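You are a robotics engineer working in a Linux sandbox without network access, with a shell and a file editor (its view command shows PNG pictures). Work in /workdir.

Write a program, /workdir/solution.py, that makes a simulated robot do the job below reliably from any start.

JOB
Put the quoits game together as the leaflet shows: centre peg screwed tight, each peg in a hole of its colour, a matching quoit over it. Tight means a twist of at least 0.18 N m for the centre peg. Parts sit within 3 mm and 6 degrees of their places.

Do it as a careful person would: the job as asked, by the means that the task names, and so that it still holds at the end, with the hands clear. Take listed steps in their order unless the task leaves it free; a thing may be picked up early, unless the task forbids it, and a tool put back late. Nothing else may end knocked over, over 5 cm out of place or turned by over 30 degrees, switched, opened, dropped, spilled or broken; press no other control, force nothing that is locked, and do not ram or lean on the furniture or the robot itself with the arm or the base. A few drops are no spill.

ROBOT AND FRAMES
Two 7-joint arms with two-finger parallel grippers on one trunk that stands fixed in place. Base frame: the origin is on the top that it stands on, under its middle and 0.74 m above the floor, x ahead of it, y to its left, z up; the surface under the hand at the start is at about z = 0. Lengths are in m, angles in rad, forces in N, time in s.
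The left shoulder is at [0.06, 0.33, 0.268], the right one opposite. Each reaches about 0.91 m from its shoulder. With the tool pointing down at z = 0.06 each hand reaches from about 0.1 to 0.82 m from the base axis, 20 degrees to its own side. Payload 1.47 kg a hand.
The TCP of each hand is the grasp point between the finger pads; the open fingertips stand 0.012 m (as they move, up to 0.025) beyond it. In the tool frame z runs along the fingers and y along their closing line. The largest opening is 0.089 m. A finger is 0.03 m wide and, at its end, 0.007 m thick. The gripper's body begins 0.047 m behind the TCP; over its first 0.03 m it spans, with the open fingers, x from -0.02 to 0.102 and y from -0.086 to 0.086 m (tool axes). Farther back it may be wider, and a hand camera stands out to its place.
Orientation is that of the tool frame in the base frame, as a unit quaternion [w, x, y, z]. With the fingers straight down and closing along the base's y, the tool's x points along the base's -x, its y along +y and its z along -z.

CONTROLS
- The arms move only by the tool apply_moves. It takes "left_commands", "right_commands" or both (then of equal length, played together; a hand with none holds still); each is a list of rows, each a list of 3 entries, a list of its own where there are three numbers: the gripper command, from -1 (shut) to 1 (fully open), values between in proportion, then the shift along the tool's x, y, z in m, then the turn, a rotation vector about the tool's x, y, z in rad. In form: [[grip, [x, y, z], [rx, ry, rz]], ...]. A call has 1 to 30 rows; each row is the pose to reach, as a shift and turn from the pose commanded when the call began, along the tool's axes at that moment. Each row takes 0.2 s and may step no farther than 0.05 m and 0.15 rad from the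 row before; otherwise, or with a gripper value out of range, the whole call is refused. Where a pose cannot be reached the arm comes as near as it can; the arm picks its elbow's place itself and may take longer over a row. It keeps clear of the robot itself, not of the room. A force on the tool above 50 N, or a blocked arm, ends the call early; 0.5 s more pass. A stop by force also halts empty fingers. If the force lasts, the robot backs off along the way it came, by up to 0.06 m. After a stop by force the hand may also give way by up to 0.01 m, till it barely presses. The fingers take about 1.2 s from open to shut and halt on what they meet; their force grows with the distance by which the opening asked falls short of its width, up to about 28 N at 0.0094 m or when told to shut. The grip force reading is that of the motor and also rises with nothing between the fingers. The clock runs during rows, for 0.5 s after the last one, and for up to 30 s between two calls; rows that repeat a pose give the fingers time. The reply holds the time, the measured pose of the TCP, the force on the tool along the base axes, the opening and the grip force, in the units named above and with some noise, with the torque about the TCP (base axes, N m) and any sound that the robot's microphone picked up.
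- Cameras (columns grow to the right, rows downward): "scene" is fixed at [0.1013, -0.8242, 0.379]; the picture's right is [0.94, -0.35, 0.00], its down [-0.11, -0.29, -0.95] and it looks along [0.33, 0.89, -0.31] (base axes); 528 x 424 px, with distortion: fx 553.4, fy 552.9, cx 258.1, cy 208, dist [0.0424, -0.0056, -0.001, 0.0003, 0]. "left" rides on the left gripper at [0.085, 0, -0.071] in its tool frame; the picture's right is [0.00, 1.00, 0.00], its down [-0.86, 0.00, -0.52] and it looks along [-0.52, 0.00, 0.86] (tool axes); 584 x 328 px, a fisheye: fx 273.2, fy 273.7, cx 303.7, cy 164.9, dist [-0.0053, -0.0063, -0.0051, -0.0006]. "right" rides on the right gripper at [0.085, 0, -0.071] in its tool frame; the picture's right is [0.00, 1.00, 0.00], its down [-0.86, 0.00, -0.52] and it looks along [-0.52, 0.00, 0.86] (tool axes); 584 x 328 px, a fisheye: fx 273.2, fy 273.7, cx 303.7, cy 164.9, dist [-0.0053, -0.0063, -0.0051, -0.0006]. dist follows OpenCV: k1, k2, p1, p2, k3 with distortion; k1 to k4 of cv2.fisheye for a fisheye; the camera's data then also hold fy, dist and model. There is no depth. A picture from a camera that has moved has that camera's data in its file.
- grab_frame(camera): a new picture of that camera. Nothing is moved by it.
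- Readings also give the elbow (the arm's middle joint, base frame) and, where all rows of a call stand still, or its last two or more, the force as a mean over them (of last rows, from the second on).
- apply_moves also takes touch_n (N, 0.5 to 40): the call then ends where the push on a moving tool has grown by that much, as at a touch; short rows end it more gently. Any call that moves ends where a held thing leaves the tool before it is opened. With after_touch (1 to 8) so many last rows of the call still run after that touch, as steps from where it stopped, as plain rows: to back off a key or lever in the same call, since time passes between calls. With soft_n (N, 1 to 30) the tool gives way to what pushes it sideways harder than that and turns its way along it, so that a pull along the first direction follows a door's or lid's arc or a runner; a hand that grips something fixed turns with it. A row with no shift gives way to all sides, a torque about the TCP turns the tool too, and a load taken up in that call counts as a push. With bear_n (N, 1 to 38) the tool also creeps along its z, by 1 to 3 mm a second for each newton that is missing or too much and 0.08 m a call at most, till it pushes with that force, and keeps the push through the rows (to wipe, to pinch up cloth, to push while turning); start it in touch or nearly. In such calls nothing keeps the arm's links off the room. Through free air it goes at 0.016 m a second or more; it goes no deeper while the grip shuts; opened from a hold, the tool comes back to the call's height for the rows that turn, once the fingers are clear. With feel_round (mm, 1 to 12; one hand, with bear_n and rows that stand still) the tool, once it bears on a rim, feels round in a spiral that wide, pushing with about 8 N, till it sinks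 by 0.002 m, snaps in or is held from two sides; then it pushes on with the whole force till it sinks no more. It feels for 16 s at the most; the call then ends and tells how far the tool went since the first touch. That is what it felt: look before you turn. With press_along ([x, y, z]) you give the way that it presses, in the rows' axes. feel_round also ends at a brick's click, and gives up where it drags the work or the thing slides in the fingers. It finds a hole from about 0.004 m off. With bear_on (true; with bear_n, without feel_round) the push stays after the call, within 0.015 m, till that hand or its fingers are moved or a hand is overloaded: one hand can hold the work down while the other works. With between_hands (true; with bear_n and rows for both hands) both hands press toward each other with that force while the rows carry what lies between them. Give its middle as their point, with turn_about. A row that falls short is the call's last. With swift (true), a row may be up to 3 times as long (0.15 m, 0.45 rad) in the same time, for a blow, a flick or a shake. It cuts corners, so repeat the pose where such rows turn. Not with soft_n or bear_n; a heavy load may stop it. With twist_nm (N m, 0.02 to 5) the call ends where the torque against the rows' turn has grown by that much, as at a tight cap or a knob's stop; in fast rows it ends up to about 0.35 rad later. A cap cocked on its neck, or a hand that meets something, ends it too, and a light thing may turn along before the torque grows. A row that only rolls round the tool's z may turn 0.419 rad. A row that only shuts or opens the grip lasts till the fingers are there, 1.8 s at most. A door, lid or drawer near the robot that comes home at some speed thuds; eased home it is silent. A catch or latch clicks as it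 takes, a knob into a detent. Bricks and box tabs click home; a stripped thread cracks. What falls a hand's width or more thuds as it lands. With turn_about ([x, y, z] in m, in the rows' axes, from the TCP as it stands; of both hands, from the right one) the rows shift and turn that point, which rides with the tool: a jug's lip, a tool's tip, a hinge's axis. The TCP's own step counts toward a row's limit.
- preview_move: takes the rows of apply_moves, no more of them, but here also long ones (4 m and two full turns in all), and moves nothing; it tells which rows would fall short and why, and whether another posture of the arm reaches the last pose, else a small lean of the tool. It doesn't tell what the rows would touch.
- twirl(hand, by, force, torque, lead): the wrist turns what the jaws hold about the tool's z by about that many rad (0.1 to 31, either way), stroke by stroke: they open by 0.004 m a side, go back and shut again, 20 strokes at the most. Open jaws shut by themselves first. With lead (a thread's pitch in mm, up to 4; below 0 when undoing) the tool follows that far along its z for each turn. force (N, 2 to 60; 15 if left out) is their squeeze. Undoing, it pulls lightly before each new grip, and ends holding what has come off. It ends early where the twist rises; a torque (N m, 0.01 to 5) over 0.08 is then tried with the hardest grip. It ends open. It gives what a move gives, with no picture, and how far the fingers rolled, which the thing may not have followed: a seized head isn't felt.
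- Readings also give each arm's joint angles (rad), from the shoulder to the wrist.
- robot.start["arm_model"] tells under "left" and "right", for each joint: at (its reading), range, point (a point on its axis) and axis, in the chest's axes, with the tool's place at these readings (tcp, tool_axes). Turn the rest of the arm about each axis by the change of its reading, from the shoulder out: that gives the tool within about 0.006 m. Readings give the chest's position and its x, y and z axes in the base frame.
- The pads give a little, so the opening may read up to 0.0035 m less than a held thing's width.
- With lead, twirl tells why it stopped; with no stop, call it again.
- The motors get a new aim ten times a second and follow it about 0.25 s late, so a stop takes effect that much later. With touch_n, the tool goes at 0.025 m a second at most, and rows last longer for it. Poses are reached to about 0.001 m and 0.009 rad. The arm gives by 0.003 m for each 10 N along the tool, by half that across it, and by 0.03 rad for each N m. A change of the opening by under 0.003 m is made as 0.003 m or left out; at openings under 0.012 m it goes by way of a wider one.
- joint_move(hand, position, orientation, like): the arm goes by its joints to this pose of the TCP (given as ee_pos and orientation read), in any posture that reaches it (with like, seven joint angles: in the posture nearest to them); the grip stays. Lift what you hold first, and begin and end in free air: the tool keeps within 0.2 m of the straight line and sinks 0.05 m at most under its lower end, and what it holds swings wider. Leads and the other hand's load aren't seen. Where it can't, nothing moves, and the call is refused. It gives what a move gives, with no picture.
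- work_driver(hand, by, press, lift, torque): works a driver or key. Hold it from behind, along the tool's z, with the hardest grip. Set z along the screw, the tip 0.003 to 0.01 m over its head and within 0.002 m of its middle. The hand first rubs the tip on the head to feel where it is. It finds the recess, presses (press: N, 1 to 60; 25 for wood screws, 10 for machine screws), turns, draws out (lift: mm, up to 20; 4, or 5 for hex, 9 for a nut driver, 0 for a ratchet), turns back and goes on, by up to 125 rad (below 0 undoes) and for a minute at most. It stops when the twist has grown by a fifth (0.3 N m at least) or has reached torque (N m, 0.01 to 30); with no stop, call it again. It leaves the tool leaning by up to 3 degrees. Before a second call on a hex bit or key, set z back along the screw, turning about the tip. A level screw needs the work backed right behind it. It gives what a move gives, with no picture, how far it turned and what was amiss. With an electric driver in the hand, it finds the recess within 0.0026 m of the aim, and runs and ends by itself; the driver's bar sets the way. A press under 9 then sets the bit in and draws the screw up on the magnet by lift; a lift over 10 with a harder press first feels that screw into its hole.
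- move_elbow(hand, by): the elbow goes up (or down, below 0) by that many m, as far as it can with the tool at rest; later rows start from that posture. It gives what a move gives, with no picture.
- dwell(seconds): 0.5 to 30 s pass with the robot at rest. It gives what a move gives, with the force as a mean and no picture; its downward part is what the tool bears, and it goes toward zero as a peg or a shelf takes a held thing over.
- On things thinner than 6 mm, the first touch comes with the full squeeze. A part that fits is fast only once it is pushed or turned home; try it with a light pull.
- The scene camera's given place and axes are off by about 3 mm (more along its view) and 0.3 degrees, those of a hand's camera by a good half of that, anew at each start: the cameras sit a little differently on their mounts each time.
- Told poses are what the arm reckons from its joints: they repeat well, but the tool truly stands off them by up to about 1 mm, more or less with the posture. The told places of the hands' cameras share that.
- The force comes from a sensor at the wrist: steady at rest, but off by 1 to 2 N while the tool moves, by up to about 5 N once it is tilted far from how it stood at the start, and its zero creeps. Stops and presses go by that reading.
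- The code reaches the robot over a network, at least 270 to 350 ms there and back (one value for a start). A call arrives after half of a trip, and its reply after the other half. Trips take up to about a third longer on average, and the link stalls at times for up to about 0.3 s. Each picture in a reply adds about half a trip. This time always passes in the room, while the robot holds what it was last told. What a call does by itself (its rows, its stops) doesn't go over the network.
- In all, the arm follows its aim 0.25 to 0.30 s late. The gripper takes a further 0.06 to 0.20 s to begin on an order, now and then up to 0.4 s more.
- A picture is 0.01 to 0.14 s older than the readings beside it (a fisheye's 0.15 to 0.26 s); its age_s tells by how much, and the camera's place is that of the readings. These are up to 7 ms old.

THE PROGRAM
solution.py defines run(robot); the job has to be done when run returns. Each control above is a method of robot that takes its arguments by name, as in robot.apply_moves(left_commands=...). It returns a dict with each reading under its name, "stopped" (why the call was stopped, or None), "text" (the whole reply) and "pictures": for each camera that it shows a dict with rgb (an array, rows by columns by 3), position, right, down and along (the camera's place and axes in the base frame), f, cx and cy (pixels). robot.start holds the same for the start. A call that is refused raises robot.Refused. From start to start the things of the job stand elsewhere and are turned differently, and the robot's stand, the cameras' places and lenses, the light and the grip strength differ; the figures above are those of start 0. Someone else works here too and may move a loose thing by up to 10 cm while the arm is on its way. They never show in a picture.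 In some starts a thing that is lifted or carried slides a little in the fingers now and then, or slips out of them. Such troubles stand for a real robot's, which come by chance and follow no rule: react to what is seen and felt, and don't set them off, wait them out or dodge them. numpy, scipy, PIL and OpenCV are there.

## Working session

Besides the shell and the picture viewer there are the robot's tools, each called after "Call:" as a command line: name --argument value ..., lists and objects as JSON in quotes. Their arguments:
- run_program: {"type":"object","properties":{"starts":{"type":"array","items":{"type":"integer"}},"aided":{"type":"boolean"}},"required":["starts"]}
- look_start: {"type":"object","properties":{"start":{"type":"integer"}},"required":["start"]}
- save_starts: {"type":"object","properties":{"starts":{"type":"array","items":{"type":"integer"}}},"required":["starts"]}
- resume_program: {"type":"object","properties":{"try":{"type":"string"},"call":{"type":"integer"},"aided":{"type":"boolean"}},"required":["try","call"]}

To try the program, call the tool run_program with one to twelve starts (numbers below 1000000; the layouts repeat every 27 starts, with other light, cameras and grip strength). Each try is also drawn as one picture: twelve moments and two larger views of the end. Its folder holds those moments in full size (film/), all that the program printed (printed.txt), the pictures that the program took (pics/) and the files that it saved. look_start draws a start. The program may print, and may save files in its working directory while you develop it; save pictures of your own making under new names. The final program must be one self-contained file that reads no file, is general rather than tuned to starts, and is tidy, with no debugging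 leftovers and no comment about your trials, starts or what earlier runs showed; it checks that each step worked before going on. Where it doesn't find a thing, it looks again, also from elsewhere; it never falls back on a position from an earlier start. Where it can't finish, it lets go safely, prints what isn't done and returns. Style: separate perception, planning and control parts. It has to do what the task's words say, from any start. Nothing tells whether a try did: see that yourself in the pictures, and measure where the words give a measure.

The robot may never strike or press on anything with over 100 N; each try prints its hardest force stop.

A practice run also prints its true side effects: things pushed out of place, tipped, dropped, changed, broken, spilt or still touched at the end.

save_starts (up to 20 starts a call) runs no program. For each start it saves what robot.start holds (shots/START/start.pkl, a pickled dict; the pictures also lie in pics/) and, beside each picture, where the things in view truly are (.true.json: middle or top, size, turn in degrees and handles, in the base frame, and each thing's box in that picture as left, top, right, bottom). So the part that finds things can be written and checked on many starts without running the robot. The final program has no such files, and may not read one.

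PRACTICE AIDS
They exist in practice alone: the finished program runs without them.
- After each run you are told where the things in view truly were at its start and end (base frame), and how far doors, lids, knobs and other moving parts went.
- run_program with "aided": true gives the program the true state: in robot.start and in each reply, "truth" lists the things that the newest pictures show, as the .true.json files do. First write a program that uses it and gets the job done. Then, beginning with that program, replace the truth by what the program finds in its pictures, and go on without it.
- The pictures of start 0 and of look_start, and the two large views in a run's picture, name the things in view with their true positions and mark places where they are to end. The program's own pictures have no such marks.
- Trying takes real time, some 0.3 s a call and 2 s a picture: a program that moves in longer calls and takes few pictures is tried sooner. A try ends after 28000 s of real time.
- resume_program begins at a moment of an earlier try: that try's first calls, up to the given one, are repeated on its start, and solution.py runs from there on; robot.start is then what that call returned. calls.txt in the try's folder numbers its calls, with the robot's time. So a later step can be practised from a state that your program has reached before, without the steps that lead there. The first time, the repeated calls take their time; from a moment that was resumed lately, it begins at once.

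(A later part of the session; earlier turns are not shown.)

```bash
cd /workdir; ls; wc -l src/*; cat build.sh; cat tmp/ed.py; cat src/85_work.py
```

```text
build.sh
diag.txt
pics
runs
shots
solution.py
src
start0
tmp
   104 src/00_head.py
   170 src/10_arm.py
   200 src/20_parts.py
   151 src/30_view.py
   170 src/40_search.py
   241 src/50_edges.py
   250 src/55_scene.py
   472 src/60_plan.py
   144 src/70_site.py
   133 src/80_body.py
   384 src/85_work.py
   217 src/90_job.py
  2636 total
#!/bin/bash
# concatenates the modules; "./build.sh dev" appends the practice harness
cd /workdir
python3 - "$@" <<'P'
import sys,glob
parts=[open(f).read().strip('\n') for f in sorted(glob.glob('src/[0-9]*.py'))]
text='\n\n\n'.join(parts)+'\n'
open('tmp/sol.py','w').write(text)
if len(sys.argv)>1:
    for extra in sys.argv[1:]:
        if extra!='final': text+='\n\n'+open(f'tmp/{extra}.py').read()
    open('solution.py','w').write(text)
P
def sub(f,a,b,c=1):
    f='/workdir/src/'+f if not f.startswith('/') else f
    s=open(f).read(); assert a in s,(f,a); open(f,'w').write(s.replace(a,b) if c==0 else s.replace(a,b,c))
# ---- Checked steps ----------------------------------------------------------

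# Height of a part's own frame while it still stands on what it has to go into, and once it is in.
RIM = {"bar": STUD_TOP - BAR[2] / 2, "centre peg": STUD_TOP, "peg": BAR[2]}
HOME = {"bar": 0.0, "centre peg": BAR[2] + 0.004, "peg": BAR[2] - TENON_LENGTH}
TWIST_WANTED, TWIST_ENOUGH = 0.27, 0.22


class Worker:
    """Looks, takes, carries and fits parts, and checks each of these steps."""

    def __init__(self, body, scene):
        self.body, self.scene = body, scene
        self.planner = Planner(body.arms, scene.room, scene.parts, body.postures)
        self.hand = body.hands["right"]
        self.grip = self.first_grip = None  # the held part's pose in the tool frame: now, and when it was taken

    # -- Getting there

    def swing(self, hand, posture):
        held, load = self.scene.held, NO_BALLS
        if held:
            held.pose = self.hand.pose @ self.grip
            load = moved_balls(self.grip, held.balls()) if hand is self.hand else NO_BALLS
        parts = self.planner.others(held) if hand is self.hand else self.scene.parts
        for leg in self.planner.path(hand.name, posture, hand.gap, load, parts):
            hand.swing(leg)
            self.check_hold()

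    def travel(self, reach):
        """Puts the other arm to rest and brings the hand above the contact pose."""
        hand = self.body.hands[reach.hand]
        self.planner.attempt = reach.contact
        self.make_room(hand, reach.trail, reach.tool_balls)
        self.hand = hand
        try:
            self.swing(hand, reach.posture)
        except NoWay:
            self.make_room(hand, np.vstack([np.linspace(hand.posture, reach.posture, 7), reach.trail]), reach.tool_balls)
            self.swing(hand, reach.posture)

    def make_room(self, hand, trail, tool_balls):
        """Takes the other arm out of a hand's way; the hand itself gives way for that if it has to."""
        other = self.body.hands[other_hand(hand.name)]
        try:
            self.rest(other, self.planner.parks_beside(hand.name, np.vstack([hand.posture, trail]), tool_balls))
        except NoWay:
            parks = self.planner.parks_beside(hand.name, trail, tool_balls)
            with suppress(NoWay):
                return self.rest(other, parks)
            if not parks:
                raise
            self.rest(hand, self.planner.parks_beside(other.name, np.linspace(other.posture, parks[0], 5), hand_balls(FULL_GAP)))
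            self.rest(other, parks)

    def rest(self, hand, parks):
        for park in parks[:9:3]:
            with suppress(NoWay):
                if np.abs(hand.posture - park).max() > 0.02:
                    self.swing(hand, park)
                return
        raise NoWay(f"the {hand.name} arm finds no way to a rest")

    def lift_clear(self):
        """Straight up, until the fingers and what they hold are above the pegs."""
        lowest = self.hand.pose[2, 3] - 0.03
        if self.scene.held:
            lowest = min(lowest, moved_balls(self.hand.pose @ self.grip, self.scene.held.balls())[:, 2].min() - 0.01)
        if lowest < 0.1:
            self.hand.feel_toward(shift(z=min(0.125 - lowest, 0.125)) @ self.hand.pose, 15.0)

    # -- Looking

    def look(self):
        """A view from the working hand; each one also tells a little more about its camera's place."""
        scene, camera = self.scene, self.hand.name
        if scene.held:
            scene.held.pose = self.hand.pose @ self.grip
        view = self.body.view(camera)
        cover = [part for part in scene.parts if part is scene.held or part in scene.built and part.kind != "bar"]
        flat = [part for part in scene.parts if part.kind in ("bar", "quoit") and part not in cover and not on_the_cross(part)]
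        self.body.refine_mount(camera, view.without(cover), flat)
        view.pose = view.given @ self.body.mounts[camera]
        return view

    def look_at(self, point, height, avoid=()):
        reach = self.planner.viewing(point, height, avoid=avoid)
        if reach:
            self.travel(reach)
        return reach and self.look()

    def seek(self, views=()):
        """Looks from more and more places until all parts are found."""
        scene, visited = self.scene, []
        first = [] if views else [part.middle * [1, 1, 0] for part in scene.missing]
        if not views:
            self.body.command("dwell", seconds=2.0)  # what has fallen has to come to rest
        views = list(views) or [self.look()]
        for _ in range(14):
            known = [part for part in scene.parts if part.is_rod or part.kind == "quoit"] if first else []
            hints = scene.take_stock([view.without(known) for view in views]) if visited or not first else []
            if not set(scene.missing) - {scene.holder}:
                return
            for point in first + hints:
                if all(np.linalg.norm(point - other) > 0.1 for other in visited):
                    visited.append(point)
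                    view = self.look_at(point, 0.3)
                    if view:
                        views.append(view)
                        break
        raise Trouble("not found: " + ", ".join(part.name for part in scene.missing))

    def sight(self, part, view):
        """Brings a part's pose up to date. If it isn't seen it counts as lost, unless a peg keeps it from straying."""
        if part not in self.scene.track(view, part) and not on_the_cross(part):
            self.scene.lose(part)
            raise Trouble(f"the {part.name} is not where it was seen")

    def check_hold(self):
        part = self.scene.held
        if part and not holds(part, self.hand.gap):
            part.pose, self.scene.held = self.hand.pose @ self.grip, None
            self.scene.lose(part)
            raise Trouble(f"the {part.name} slipped out of the fingers")

    def measure_grip(self, view):
        """Finds the held part in a picture; returns whether it shows there."""
        tool, part = self.hand.pose, self.scene.held
        if part.kind == "quoit":
            view = view.without([other for other in self.scene.built if other.is_rod])
            support, found = find_quoit_in_hand(view, part, tool, self.hand.reading("grip_force"))
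        else:
            support, found = find_in_hand(view, part, tool)
        seen = support > (0.28 if part.kind == "quoit" else 0.4)
        if seen:
            self.grip, part.pose = inverse(tool) @ found.pose, found.pose
        return seen

    def measure_fit(self, seat):
        """Measures the seat close up, and the held part too, unless it is a peg, which doesn't show against its disc."""
        view, part = self.look(), self.scene.held
        if part.kind != "peg":
            self.measure_grip(view)
        if not self.scene.sees_seat(view, seat):
            raise Trouble(f"the {seat.bar.name} is not seen under the {part.name}")

    def correct_depth(self, height):
        """Takes a touch as the measure of how deep the held part sits in the fingers: it is at this height."""
        tool = self.hand.pose
        self.grip = inverse(tool) @ along_sight(carry(tool, EYE), tool @ self.grip, np.zeros(3), height)

    # -- Taking and letting go

    def take(self, part, reach):
        """Picks a part up. Returns False, with an empty hand, if it has been moved since the plan was made."""
        self.body.hands[reach.hand].set_gap(opening_for(part))
        self.travel(reach)
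        hand = self.hand
        self.sight(part, self.look())
        contact = nearest_same(part, part.pose, reach.contact @ reach.grip) @ inverse(reach.grip)
        if not self.planner.still_fits(reach, contact, part, hand_balls(opening_for(part))):
            return False
        hand.move(shift(z=reach.lift) @ contact)
        if hand.feel_toward(contact) and hand.pose[2, 3] > contact[2, 3] + 0.003:
            raise Trouble(f"the fingers met something on their way down to the {part.name}")
        hand.set_gap(0.0)
        if not holds(part, hand.gap):
            hand.set_gap(opening_for(part))
            hand.rise(reach.lift)
            if part not in self.scene.track(self.look(), part):
                self.scene.lose(part)
            raise Trouble(f"the fingers did not close on the {part.name}")
        self.scene.held = part
        self.scene.handled.add(part)
        self.grip = self.first_grip = centred(part, reach.grip, hand.pose)
        hand.rise(reach.lift)
        self.check_hold()
        return True

    def let_go(self):
        part, hand = self.scene.held, self.hand
        part.pose, self.scene.held = resting_pose(part.at(hand.pose @ self.grip)), None
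        hand.set_gap(RELEASE[part.kind])
        hand.rise(LIFT)

    def aim(self, pose, height=0.0):
        """The tool's pose that brings the held part `height` above a pose like this one."""
        return shift(z=height) @ nearest_same(self.scene.held, pose, self.hand.pose @ self.grip) @ inverse(self.grip)

    def offset(self, pose):
        """Where the held part is, counted from a pose."""
        return (self.hand.pose @ self.grip - pose)[:3, 3]

    def bring(self, seats):
        """Carries the held part to above the handiest of the seats, and returns that seat."""
        part = self.scene.held
        for _ in range(4):
            reach = self.planner.placing(self.hand.name, part, self.grip, [seat.pose for seat in seats])
            if not reach:
                break
            self.travel(reach)
            seat = min(seats, key=lambda seat: apart(seat.pose, reach.contact @ self.grip))
            view = self.look()
            gripped = self.measure_grip(view)
            if seat.bar and not shows_fit(part, self.grip, 0.36):
                raise Trouble(f"the {part.name} has swung round in the fingers")
            self.scene.track(view)
            if seat.bar and not (self.scene.sees_seat(view, seat) and gripped):
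                self.planner.avoid_last_attempt()
            elif self.planner.still_fits(reach, self.aim(seat.pose), part, hand_balls(RELEASE[part.kind])):
                self.hand.move(self.aim(seat.pose, LIFT))
                return seat
        raise Trouble(f"the {part.name} cannot be brought to its place")

    def lower_to(self, pose, height):
        """Lowers the held part to above a pose; returns whether it touched something before."""
        touched = self.hand.feel_toward(self.aim(pose, height), 4.0)
        self.check_hold()
        return touched

    def hover(self, pose, height):
        """Brings the held part exactly above a pose; the joints stick a little, so this may take a few moves."""
        for _ in range(3):
            self.hand.feel_toward(self.aim(pose, height), 6.0, 0.004)
            if np.hypot(*self.offset(pose)[:2]) < 0.0005:
                return

    def touch_down(self, pose, height):
        touched = self.hand.feel_toward(self.aim(pose, height), 2.5, 0.0012)
        self.check_hold()
        return touched

    def set_down(self, pose):
        """Lowers the held part until it rests on the table, and lets go."""
        part = self.scene.held
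        if not (self.lower_to(pose, 0.007) or self.touch_down(pose, -0.03)):
            self.give_up_hold()
            raise Trouble(f"the {part.name} was not held as it seemed")
        if self.offset(pose)[2] > (0.03 if part.is_rod else 0.012):
            self.lift_clear()
            self.scene.track(self.look())
            raise Trouble(f"the {part.name} does not come to rest on the table")
        self.grip = inverse(self.hand.pose) @ shift(z=-self.offset(pose)[2]) @ self.hand.pose @ self.grip
        self.let_go()

    def give_up_hold(self):
        """Lowers the held part right where it is until it touches something, and lets go."""
        part = self.scene.held
        self.hand.feel_toward(shift(z=-self.hand.pose[2, 3]) @ self.hand.pose, 4.0)
        self.let_go()
        self.scene.lose(part)

    # -- Fitting

    def lay_over_peg(self, seat):
        """Lowers the held quoit onto the bar, and lets go once it lies round the peg's axis."""
        seat = replace(seat, local=shift(-0.0004 * np.sign(seat.local[0, 3])) @ seat.local)  # safe from the bar's end
        if self.lower_to(seat.pose, 0.012) and self.offset(seat.pose)[2] > 0.025:
            raise Trouble(f"the {self.scene.held.name} met something on its way down")
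        self.measure_fit(seat)
        for _ in range(3):
            self.hover(seat.pose, 0.004)
            if not self.touch_down(seat.pose, -0.008):
                raise Trouble(f"the {self.scene.held.name} found nothing to rest on")
            self.correct_depth(seat.pose[2, 3])
            self.measure_fit(seat)
            if np.hypot(*self.offset(seat.pose)[:2]) < 0.001:
                break
        self.let_go()

    def insert(self, seat):
        """Brings the held part into its seat and lets go. After a few misses it is lifted and measured anew."""
        search = HoleSearch()
        for _ in range(5):
            if self.feel_for_hole(seat, search):
                return self.let_go()
            self.hand.feel_toward(shift(z=LIFT - self.offset(seat.pose)[2]) @ self.hand.pose, 15.0)
            self.check_hold()
            self.measure_grip(self.look())
            self.hand.move(self.aim(seat.pose, LIFT))
        raise Trouble(f"the {self.scene.held.name} does not go into its place")

    def feel_for_hole(self, seat, search):
        """A few light touches round the hole; returns whether the held part has gone all the way in."""
        kind, level = self.scene.held.kind, seat.pose[2, 3]
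        rim, home = RIM[kind] - level, HOME[kind] - level
        if self.lower_to(seat.pose, rim + 0.007):
            if self.offset(seat.pose)[2] > rim + 0.025:
                raise Trouble(f"the {self.scene.held.name} met something on its way down")
            self.correct_depth(RIM[kind])
            return False
        self.measure_fit(seat)
        for _ in range(4):
            target = shift(*search.best()) @ seat.pose
            self.hover(target, rim + 0.003)
            self.touch_down(target, home - 0.004)
            height = self.offset(seat.pose)[2]
            if height < rim - 0.004:
                return self.press_home(seat, home)
            self.correct_depth(RIM[kind] + 0.3 * (height - rim))
            if height > rim + 0.002:
                break
            self.measure_fit(seat)
            search.missed(self.offset(seat.pose)[:2])
        return False

    def press_home(self, seat, home):
        """Pushes on a part that has entered its hole, and turns it to and fro while it sticks."""
        hand = self.hand
        for yaw in (0.0, 0.02, -0.04, 0.06, -0.08):
            place = (hand.pose @ self.grip)[:3, 3]
            if yaw:
                hand.go(shift(*place) @ turn(z=yaw) @ shift(*-place) @ hand.pose, 0.002)
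            hand.feel_toward(shift(z=home - 0.005 - self.offset(seat.pose)[2]) @ hand.pose, 6.0, 0.002)
            self.check_hold()
            if self.offset(seat.pose)[2] < home + 0.003:
                return True
        return False

    def confirm(self, seat, view):
        """Whether the picture shows the seat's part in its place; a bar or quoit beside it counts as loose again."""
        if not self.scene.sees_seat(view, seat):
            return False
        support, found = self.scene.find_seated(view, seat)
        seen, in_place = support > (0.6 if found.is_rod else 0.45), is_in_place(view, seat, found)
        if seen and not in_place and not found.is_rod:
            seat.part.pose, seat.part, seat.refits = resting_pose(found), None, seat.refits + 1
            raise Trouble(f"the {found.name} does not sit right")
        return seen and in_place

    def screw_tight(self):
        """Turns the centre peg home stroke by stroke. Pressing down keeps the cross from turning along."""
        peg, seat = self.scene.centre, self.scene.seats[2]
        reach = self.planner.turning(peg)
        if not reach:
            raise Trouble("no hand has room to turn the centre peg")
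        self.body.hands[reach.hand].set_gap(OPENING[peg.kind])
        self.travel(reach)
        hand = self.hand
        if not {self.scene.lower, self.scene.upper} & set(self.scene.track(self.look(), self.scene.lower)):
            raise Trouble("the cross is not where it was seen")

        def middle():
            return shift(*(seat.pose - reach.contact @ reach.grip)[:3, 3]) @ reach.contact

        def take_hold(roll):
            hand.expect_free(hand.roll(roll - rotvec(inverse(middle()) @ hand.pose)[2], 0.4))
            self.scene.track(self.look(), self.scene.lower)
            hand.feel_toward(middle() @ turn(z=roll))
            hand.set_gap(0.0)
            if not holds(peg, hand.gap):
                hand.set_gap(OPENING[peg.kind])
                raise Trouble("the fingers did not close on the centre peg")

        def open_up():
            hand.order_gap(RELEASE[peg.kind])
            hand.play(-0.005 * UP, np.zeros(3), 1)
            hand.set_gap(RELEASE[peg.kind])

        hand.move(shift(z=LIFT) @ middle())
        if hand.feel_toward(middle()):
            raise Trouble("the fingers met something on their way down to the centre peg")
        twist = 0.0
        for _ in range(10):
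            take_hold(-STROKE / 2)
            stiff = hand.roll(STROKE, 0.25, bear_n=9, twist_nm=0.12)
            open_up()
            if stiff:
                take_hold(0.0)
                twist = self.tighten()
                open_up()
                if twist >= TWIST_ENOUGH:
                    break
        hand.rise(LIFT)
        if twist < TWIST_ENOUGH:
            raise Trouble(f"the centre peg took a twist of only {twist:.2f} N m")

    def tighten(self):
        """Turns on in small steps; returns the highest twist that the peg took."""
        zero, twists = self.hand.reading("moment")[2], []
        while len(twists) < 14 and max(twists, default=0) < TWIST_WANTED:
            self.hand.roll(0.04, 0.025, bear_n=8)
            twists.append(self.hand.reading("moment")[2] - zero)
        return max(twists)
```

```bash
cd /workdir; cat src/90_job.py; cat tmp/dev.py
```

```text
# ---- The job ----------------------------------------------------------------

def survey(body):
    """Finds the room and the parts from where the hands stand, and the hand cameras' true places."""
    first = {camera: [body.view(camera, picture)] for camera, picture in body.robot.start["pictures"].items()}
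    for tries_left in (1, 0):
        for name, views in body.look_round().items():
            first[name] += views
        views = [view for own in first.values() for view in own]
        try:
            scene = Scene(find_room(ColourMap(views, (0.25, 0), 0.95, 0.004)))
            break
        except Trouble:
            if not tries_left:
                raise
            for hand in body.hands.values():
                hand.feel_toward(shift(z=0.08) @ hand.pose)
    scene.take_stock(views)
    flat = [part for part in scene.parts if part.kind in ("bar", "quoit")]
    for name in HANDS:
        body.mounts[name] = calibrate(first[name], flat, body.mounts[name])
    return scene, views


class Job:
    """Decides, from what is known of the parts, which step comes next."""

    def __init__(self, robot):
        self.body = Body(robot)
        self.scene, views = survey(self.body)
        self.worker = Worker(self.body, self.scene)
        self.planner = self.worker.planner
        self.first_views, self.site, self.put_backs = views, None, 0
        self.shifted, self.hindered = [], []  # parts that were moved to a free spot, and that could not be
        self.tight = self.inspected = False

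    def undone(self):
        seats = [f"{seat.name} in its place" for seat in self.scene.seats if not seat.part]
        return seats + ["centre peg tight"] * (not self.tight) + ["last check"] * (not self.inspected)

    def step(self):
        scene = self.scene
        if scene.held:
            return self.put_back()
        self.put_backs = 0
        if self.body.heard_thud:  # something has fallen, and may have taken other parts with it
            self.body.heard_thud = False
            return self.verify([seat for seat in scene.seats[2:] if seat.part])
        if set(scene.missing) - {scene.holder}:
            views, self.first_views = self.first_views, ()
            return self.worker.seek(views)
        self.first_views = ()
        if self.site is None:
            self.site = choose_site(self.planner)
        if scene.upper in scene.built:
            self.site = scene.lower.pose
        else:
            laid = apart(scene.lower.pose, self.site) < 0.015 and abs(wrap(heading(scene.lower.pose) - heading(self.site), np.pi)) < 0.1
            scene.seats[0].part = scene.lower if laid else None
            for part in scene.loose:
                if in_the_way(self.site, part):
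                    return self.move_aside(part)
        if scene.centre in scene.built and not self.tight:
            self.worker.screw_tight()
            self.tight = True
            return None
        for stage in (scene.seats[:1], scene.seats[1:2], scene.seats[2:3], scene.seats[3:7], scene.seats[7:]):
            empty = [seat for seat in stage if not seat.part]
            if empty:
                return self.fill([Seat("lower bar", self.site)] if empty[0] is scene.seats[0] else empty)
        self.verify(scene.seats[3:])
        self.inspected = True
        return None

    def fill(self, seats):
        """Brings a loose part into one of these seats, or a step nearer to it."""
        worker, plans = self.worker, []
        options = {part: [seat for seat in seats if seat.name == part.name] for part in self.scene.loose}
        options = {part: fitting for part, fitting in options.items() if fitting}
        for part, fitting in options.items():
            reach = not part.lying and self.planner.transfer(part, [seat.pose for seat in fitting])
            plans += [(reach, part)] if reach else []
        if not plans:
            part = min(options, key=self.hindered.count)
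            return self.make_possible(part, [seat.pose for seat in options[part]])
        reach, part = min(plans, key=lambda plan: plan[0].cost)
        if not worker.take(part, reach):
            return None
        seat = worker.bring(options[part])
        if not seat.bar:
            return self.put_down(seat.pose)
        if part.kind == "quoit":
            worker.lay_over_peg(seat)
        else:
            worker.insert(seat)
        seat.part = part
        if not worker.confirm(seat, worker.look()):
            self.verify([seat])
        return None

    def put_down(self, pose):
        part = self.scene.held
        self.worker.set_down(pose)
        view = self.worker.look()
        stands = part.is_rod and not part.lying and (presence(view, [part]) or 0.0) > 0.8
        if not stands and part not in self.scene.track(view, part):
            self.scene.lose(part)

    def make_possible(self, part, goals):
        """Stands a peg up, passes a part to the other hand, or moves a neighbour that takes the hand's room."""
        if self.shift_part(part, goals):
            return
        before = part.middle
        view = self.worker.look_at(before * [1, 1, 0], 0.3)
        if view:
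            self.worker.sight(part, view)
        if np.linalg.norm(part.middle - before) > 0.008:
            return
        stuck = not any(self.planner.picking(hand, part, grip) for hand in HANDS for _, grip in grips_of(part))
        point = part.middle if stuck else goals[0][:3, 3]
        gaps = {other: np.linalg.norm(other.placed_balls()[:, :2] - point[:2], axis=1).min() for other in self.scene.loose
                if other is not part and (other.kind != "peg" or other.lying)}
        if not any(self.shift_part(other, []) for other in sorted(gaps, key=gaps.get) if gaps[other] < 0.15):
            self.hindered.append(part)
            raise Trouble(f"no hand can bring the {part.name} to its place")

    def move_aside(self, part):
        goals = [placed.pose for placed in finished_game(self.site) if placed.name == part.name]
        if not self.shift_part(part, goals):
            self.make_possible(part, [])

    def shift_part(self, part, goals):
        """Moves a part to a free spot from which it can go on to one of the goals; False if there is none."""
        plan = self.shifted.count(part) < 5 and stopover(self.planner, part, self.site, goals)
        if plan and self.worker.take(part, plan[0]):
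            self.shifted.append(part)
            self.put_down(self.worker.bring([Seat(part.name, plan[1])]).pose)
        return bool(plan)

    def put_back(self):
        """Sets the held part down on a free spot. If it has swung round in the fingers, the table turns it back."""
        worker, part = self.worker, self.scene.held
        part.pose = worker.hand.pose @ worker.grip
        self.put_backs += 1
        for grip, lift in ((worker.grip, LIFT), (worker.first_grip, 0.17)) if self.put_backs < 4 else ():
            for upright in (True, False) if part.is_rod else (False,):
                for spot in free_spots(self.planner, part, self.site, [worker.hand.name], upright):
                    reach = self.planner.placing(worker.hand.name, part, grip, [spot], lift=lift)
                    if reach:
                        worker.travel(reach)
                        worker.grip = grip
                        return self.put_down(spot)
        return worker.give_up_hold()

    def verify(self, seats):
        """Looks until the part of each of these seats has been seen in its place; each quoit gets a look of its own."""
        scene, unseen = self.scene, list(seats)
        for seat in reversed(seats):
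            eyes = []
            while seat in unseen and len(eyes) < 3:
                view = self.worker.look_at(seat.pose[:3, 3], 0.27, eyes)
                if not view:
                    break
                eyes.append(view.eye)
                scene.track(view)
                shown = [other for other in unseen if other is seat or other.part.kind != "quoit" and in_plain_view(view, other.part)]
                unseen = [other for other in unseen if other not in shown or not self.worker.confirm(other, view)]
        for seat in unseen:
            scene.lose(seat.part)
            seat.part = None
        if unseen:
            raise Trouble("not seen in place: " + ", ".join(seat.name for seat in unseen))

    def work(self):
        troubles = 0
        for _ in range(90):
            if not self.undone() or troubles > 16:
                return
            try:
                self.step()
            except Trouble as trouble:
                print(f"Trouble: {trouble}")
                troubles += 1
                self.recover()

    def recover(self):
        self.planner.avoid_last_attempt()
        for action in (self.worker.check_hold, self.worker.lift_clear):
            try:
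                action()
            except Trouble as trouble:
                print(f"Trouble: {trouble}")

    def withdraw(self):
        """Lets go of anything still held, and takes the hands away from the game."""
        worker = self.worker
        for _ in range(5):
            with suppress(Trouble):
                if self.scene.held:
                    self.put_back()
        worker.lift_clear()
        other = other_hand(worker.hand.name)
        worker.rest(worker.hand, self.planner.parks_beside(other, self.body.postures[other], hand_balls(FULL_GAP)))


def run(robot):
    try:
        job = Job(robot)
    except Trouble as trouble:
        print(f"Nothing is done: {trouble}")
        return
    job.work()
    try:
        job.withdraw()
    except Trouble as trouble:
        print(f"Trouble: {trouble}")
    print("Not done: " + "; ".join(job.undone()) if job.undone() else "The quoits game is put together.")
# ---- practice harness
import pickle, time, traceback
DEV = dict(truth=[], n=2, log=[], t0=time.time(), job=None, calls=0)
np.set_printoptions(suppress=True, linewidth=200, legacy='1.25')
def mm(v): return np.round(np.asarray(v) * 1000, 1).tolist()
import builtins
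DIAG = open('diag.txt', 'w')
def say(*a): builtins.print('[%4.0f p%d c%d]' % (DEV.get('time', 0), DEV['n'], DEV['calls']), *a, file=DIAG, flush=True)
def print(*a): builtins.print('[%d]' % DEV.get('time', 0), *a); say(*a)
class Proxy:
    def __init__(s, r): s.r, s.start, s.Refused = r, r.start, r.Refused
    def __getattr__(s, name):
        def call(**k):
            try: rep = getattr(s.r, name)(**k)
            except s.Refused as e: say('   REFUSED', name, str(e)[:80]); raise
            DEV['calls'] += 1
            if name == 'grab_frame': DEV['truth'] = rep.get('truth', []); DEV['n'] += 1; DEV['pic'] = (k['camera'], rep['pictures'][k['camera']])
            else:
                DEV['time'] = rep['time_s']
                if rep['stopped'] and 'as much as was asked' not in rep['stopped']: say('   STOP', name, rep['stopped'][:150])
                if name == 'joint_move':
                    d = np.array(rep[k['hand'] + '_joint angles']) - k['like']
                    if np.abs(d).max() > 0.3: say('   JM off', d.round(2), np.round(k['like'], 2))
                snd = {a: b for a, b in rep.items() if 'sound' in a or 'hear' in a}
                if snd: say('   SOUND', snd)
            return rep
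        return call
def terr(part):
    T = [t for t in DEV['truth'] if t['name'].endswith(part.name if part.kind != 'holder' else 'holder')]
    if not T: return '?'
    t = min(T, key=lambda t: np.linalg.norm(part.middle - t['centre']))
    mid = part.middle if part.is_rod else carry(part.pose, [0, 0, {'quoit': .007, 'holder': .011}.get(part.kind, .016 if part.colour == 'red' else .01)])
    s = str(mm(mid - t['centre'])).replace(' ', '')
    if part.kind in ('bar', 'holder'): s += 'y%.1f' % wrap(np.degrees(heading(part.pose)) - t['yaw'], 180)
    if t['tilt'] or lean(part.pose) > .01: s += 't%d/%.1f' % (t['tilt'], np.degrees(lean(part.pose)))
    return s
def short(p): return ''.join(w[0] for w in p.name.split())
def hook(cls, name, before=None, after=None):
    f = getattr(cls, name)
    def g(self, *a, **k):
        if before: before(self, *a, **k)
        r = f(self, *a, **k)
        if after: after(self, r, *a, **k)
        return r
    setattr(cls, name, g)
def logview(body, view, camera, picture=None):
    j = DEV['job']; sc = getattr(j, 'scene', None); w = getattr(j, 'worker', None)
    pic = picture or DEV['pic'][1]
    DEV['log'].append(dict(n=DEV['n'], camera=camera, png=cv2.imencode('.png', np.asarray(pic['rgb']))[1], pic={k: v for k, v in pic.items() if k != 'rgb'},
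        st={k: v for k, v in body.readings.items() if k.startswith(('left', 'right')) and 'joints' not in k}, mount=body.mounts[camera], truth=DEV['truth'],
        parts=[(p.kind, p.colour, p.pose.copy(), p is sc.held, p in sc.built) for p in sc.parts] if sc else [], grip=w and w.grip,
        room=sc and (sc.room.table, sc.room.half_size, sc.room.leaflet)))
hook(Body, 'view', after=logview)
hook(Job, '__init__', before=lambda s, r: DEV.update(job=s), after=lambda s, r, _: say('survey: missing', [p.name for p in s.scene.missing], 'mounts', {h: (mm(s.body.mounts[h][:3, 3]), mm(rotvec(s.body.mounts[h]))) for h in HANDS}, '\n     ', ' '.join(short(p) + str(np.round(p.middle[:2], 3)) + 'L' * int(p.lying) for p in s.scene.parts)))
hook(Scene, 'track', after=lambda s, r, v, w=None: say('  track', ' '.join(short(p) + terr(p) for p in r)))
hook(Scene, 'measure_seat', after=lambda s, r, v, seat: say('  seat', r, terr(seat.bar), mm(seat.pose[:2, 3])))
hook(Scene, 'find_seated', after=lambda s, r, v, seat: say('  seated', seat.name, '%.2f' % r[0], 'off', mm((r[1].pose - seat.pose)[:2, 3]), 'lean %.1f' % np.degrees(lean(r[1].pose)), terr(r[1])))
hook(Scene, 'take_stock', after=lambda s, r, v: say('  stock', len(v), 'missing', [p.name for p in s.missing]))
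hook(Worker, 'take', before=lambda s, p, r: say('TAKE', p.name, r.hand, 'cost %.1f' % r.cost, 'at', p.middle.round(3), 'tilt %.0f' % np.degrees(np.pi - lean(r.contact)), 'q', r.posture.round(1)), after=lambda s, res, p, r: say('  took', res, s.hand.gap, s.hand.reading('grip_force')))
hook(Worker, 'bring', before=lambda s, seats: say(' BRING', [x.pose[:2, 3].round(3).tolist() for x in seats]), after=lambda s, r, seats: say('  q', s.hand.posture.round(1)))
hook(Worker, 'look_at', before=lambda s, p, *a: say(' LOOK AT', p.round(2)))
hook(Worker, 'let_go', before=lambda s: say('  let go at', mm((s.hand.pose @ s.grip)[:3, 3]), 'F', s.hand.reading('wrist_force')))
hook(Worker, 'screw_tight', before=lambda s: say('SCREW'))
hook(Worker, 'tighten', after=lambda s, r: say('  twist %.2f' % r))
hook(Hand, 'roll', after=lambda s, r, a, st, **k: k and say('   roll %.2f' % a, 'stop' * bool(r), mm(s.pose[:3, 3]), 'F', s.reading('wrist_force'), 'M', s.reading('moment'), s.gap))
hook(HoleSearch, 'missed', before=lambda s, o: say('   miss aim', mm(s.best()), 'at', mm(o)))
hook(Worker, 'touch_down', after=lambda s, r, pose, h: say('   touch', r, mm(s.offset(pose)), 'F', s.hand.reading('wrist_force')))
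hook(Worker, 'press_home', after=lambda s, r, seat, h: say('   press', r, mm(s.offset(seat.pose))))
class Enough(BaseException): pass
def cap(s):
    if DEV.get('time', 0) > CAP_S or DEV.get('tr', 0) >= CAP_T: raise Enough()
hook(Job, 'step', before=cap)
hook(Job, 'recover', before=lambda s: DEV.update(tr=DEV.get('tr', 0) + 1))
CAP_S, CAP_T = 2200, 10
hook(Job, 'work', after=lambda s, r: say('final', ' '.join(short(p) + terr(p) for p in s.scene.parts)))
hook(Job, 'verify', before=lambda s, seats: say('VERIFY', len(seats)))
hook(Scene, 'find_moved', after=lambda s, r, v, p, d: r[0] and print('MOVED', p.name, mm(r[1].middle - p.middle), terr(r[1])))
hook(Job, 'put_back', before=lambda s: say('PUT BACK'))
hook(Job, 'shift_part', before=lambda s, p, g: say('SHIFT', p.name))
_fih = find_in_hand
def find_in_hand(view, part, tool):
    r = _fih(view, part, tool); d = inverse(tool) @ r[1].pose @ inverse(part.pose) @ tool
    say('  in hand %.2f' % r[0], 'd', mm(d[:3, 3]), 'rot', np.degrees(rotvec(d)).round(1).tolist(), 'origin moved', mm((inverse(tool) @ r[1].pose - inverse(tool) @ part.pose)[:3, 3]), terr(r[1])); return r
_fq = find_quoit_in_hand
def find_quoit_in_hand(view, part, tool, f):
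    r = _fq(view, part, tool, f); say('  in hand %.2f' % r[0], 'moved', mm((r[1].pose - part.pose)[:3, 3]), terr(r[1])); return r
_cs = choose_site
def choose_site(p):
    r = _cs(p); say('site', r[:2, 3].round(3), np.degrees(heading(r)).round()); return r
def judge(job, r):
    out = []
    for seat in job.scene.seats[7:]:
        for e in reversed(DEV['log']):
            near = [t for t in e['truth'] if np.hypot(*(np.array(t['centre'][:2]) - seat.pose[:2, 3])) < .02 and 'holder' not in t['name']]
            q = [t for t in near if t['name'] == seat.name]; p = [t for t in near if t['name'] == seat.name.replace('quoit', 'peg')]
            if q and p: out.append('%.1f/z%d,%d/t%d,%d' % (1000 * np.hypot(*np.subtract(q[0]['centre'], p[0]['centre'])[:2]), round(1000 * q[0]['centre'][2]), round(1000 * p[0]['centre'][2]), q[0]['tilt'], p[0]['tilt'])); break
        else: out.append('?')
    print('JUDGE', ' '.join(o.replace('/z27,53/t0,0', '') for o in out), 'twist', DEV.get('twist'))
hook(Job, 'work', after=judge)
hook(Worker, 'tighten', after=lambda s, r: DEV.update(twist=round(r, 2)))
_run = run
def run(robot):
    try: _run(Proxy(robot))
    except Enough: print('CAPPED')
    except Exception: print(traceback.format_exc())
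    finally:
        import resource; say('END', resource.getrusage(resource.RUSAGE_SELF).ru_maxrss // 1024, 'MB'); pickle.dump(DEV['log'], open('log.pkl', 'wb'))
```

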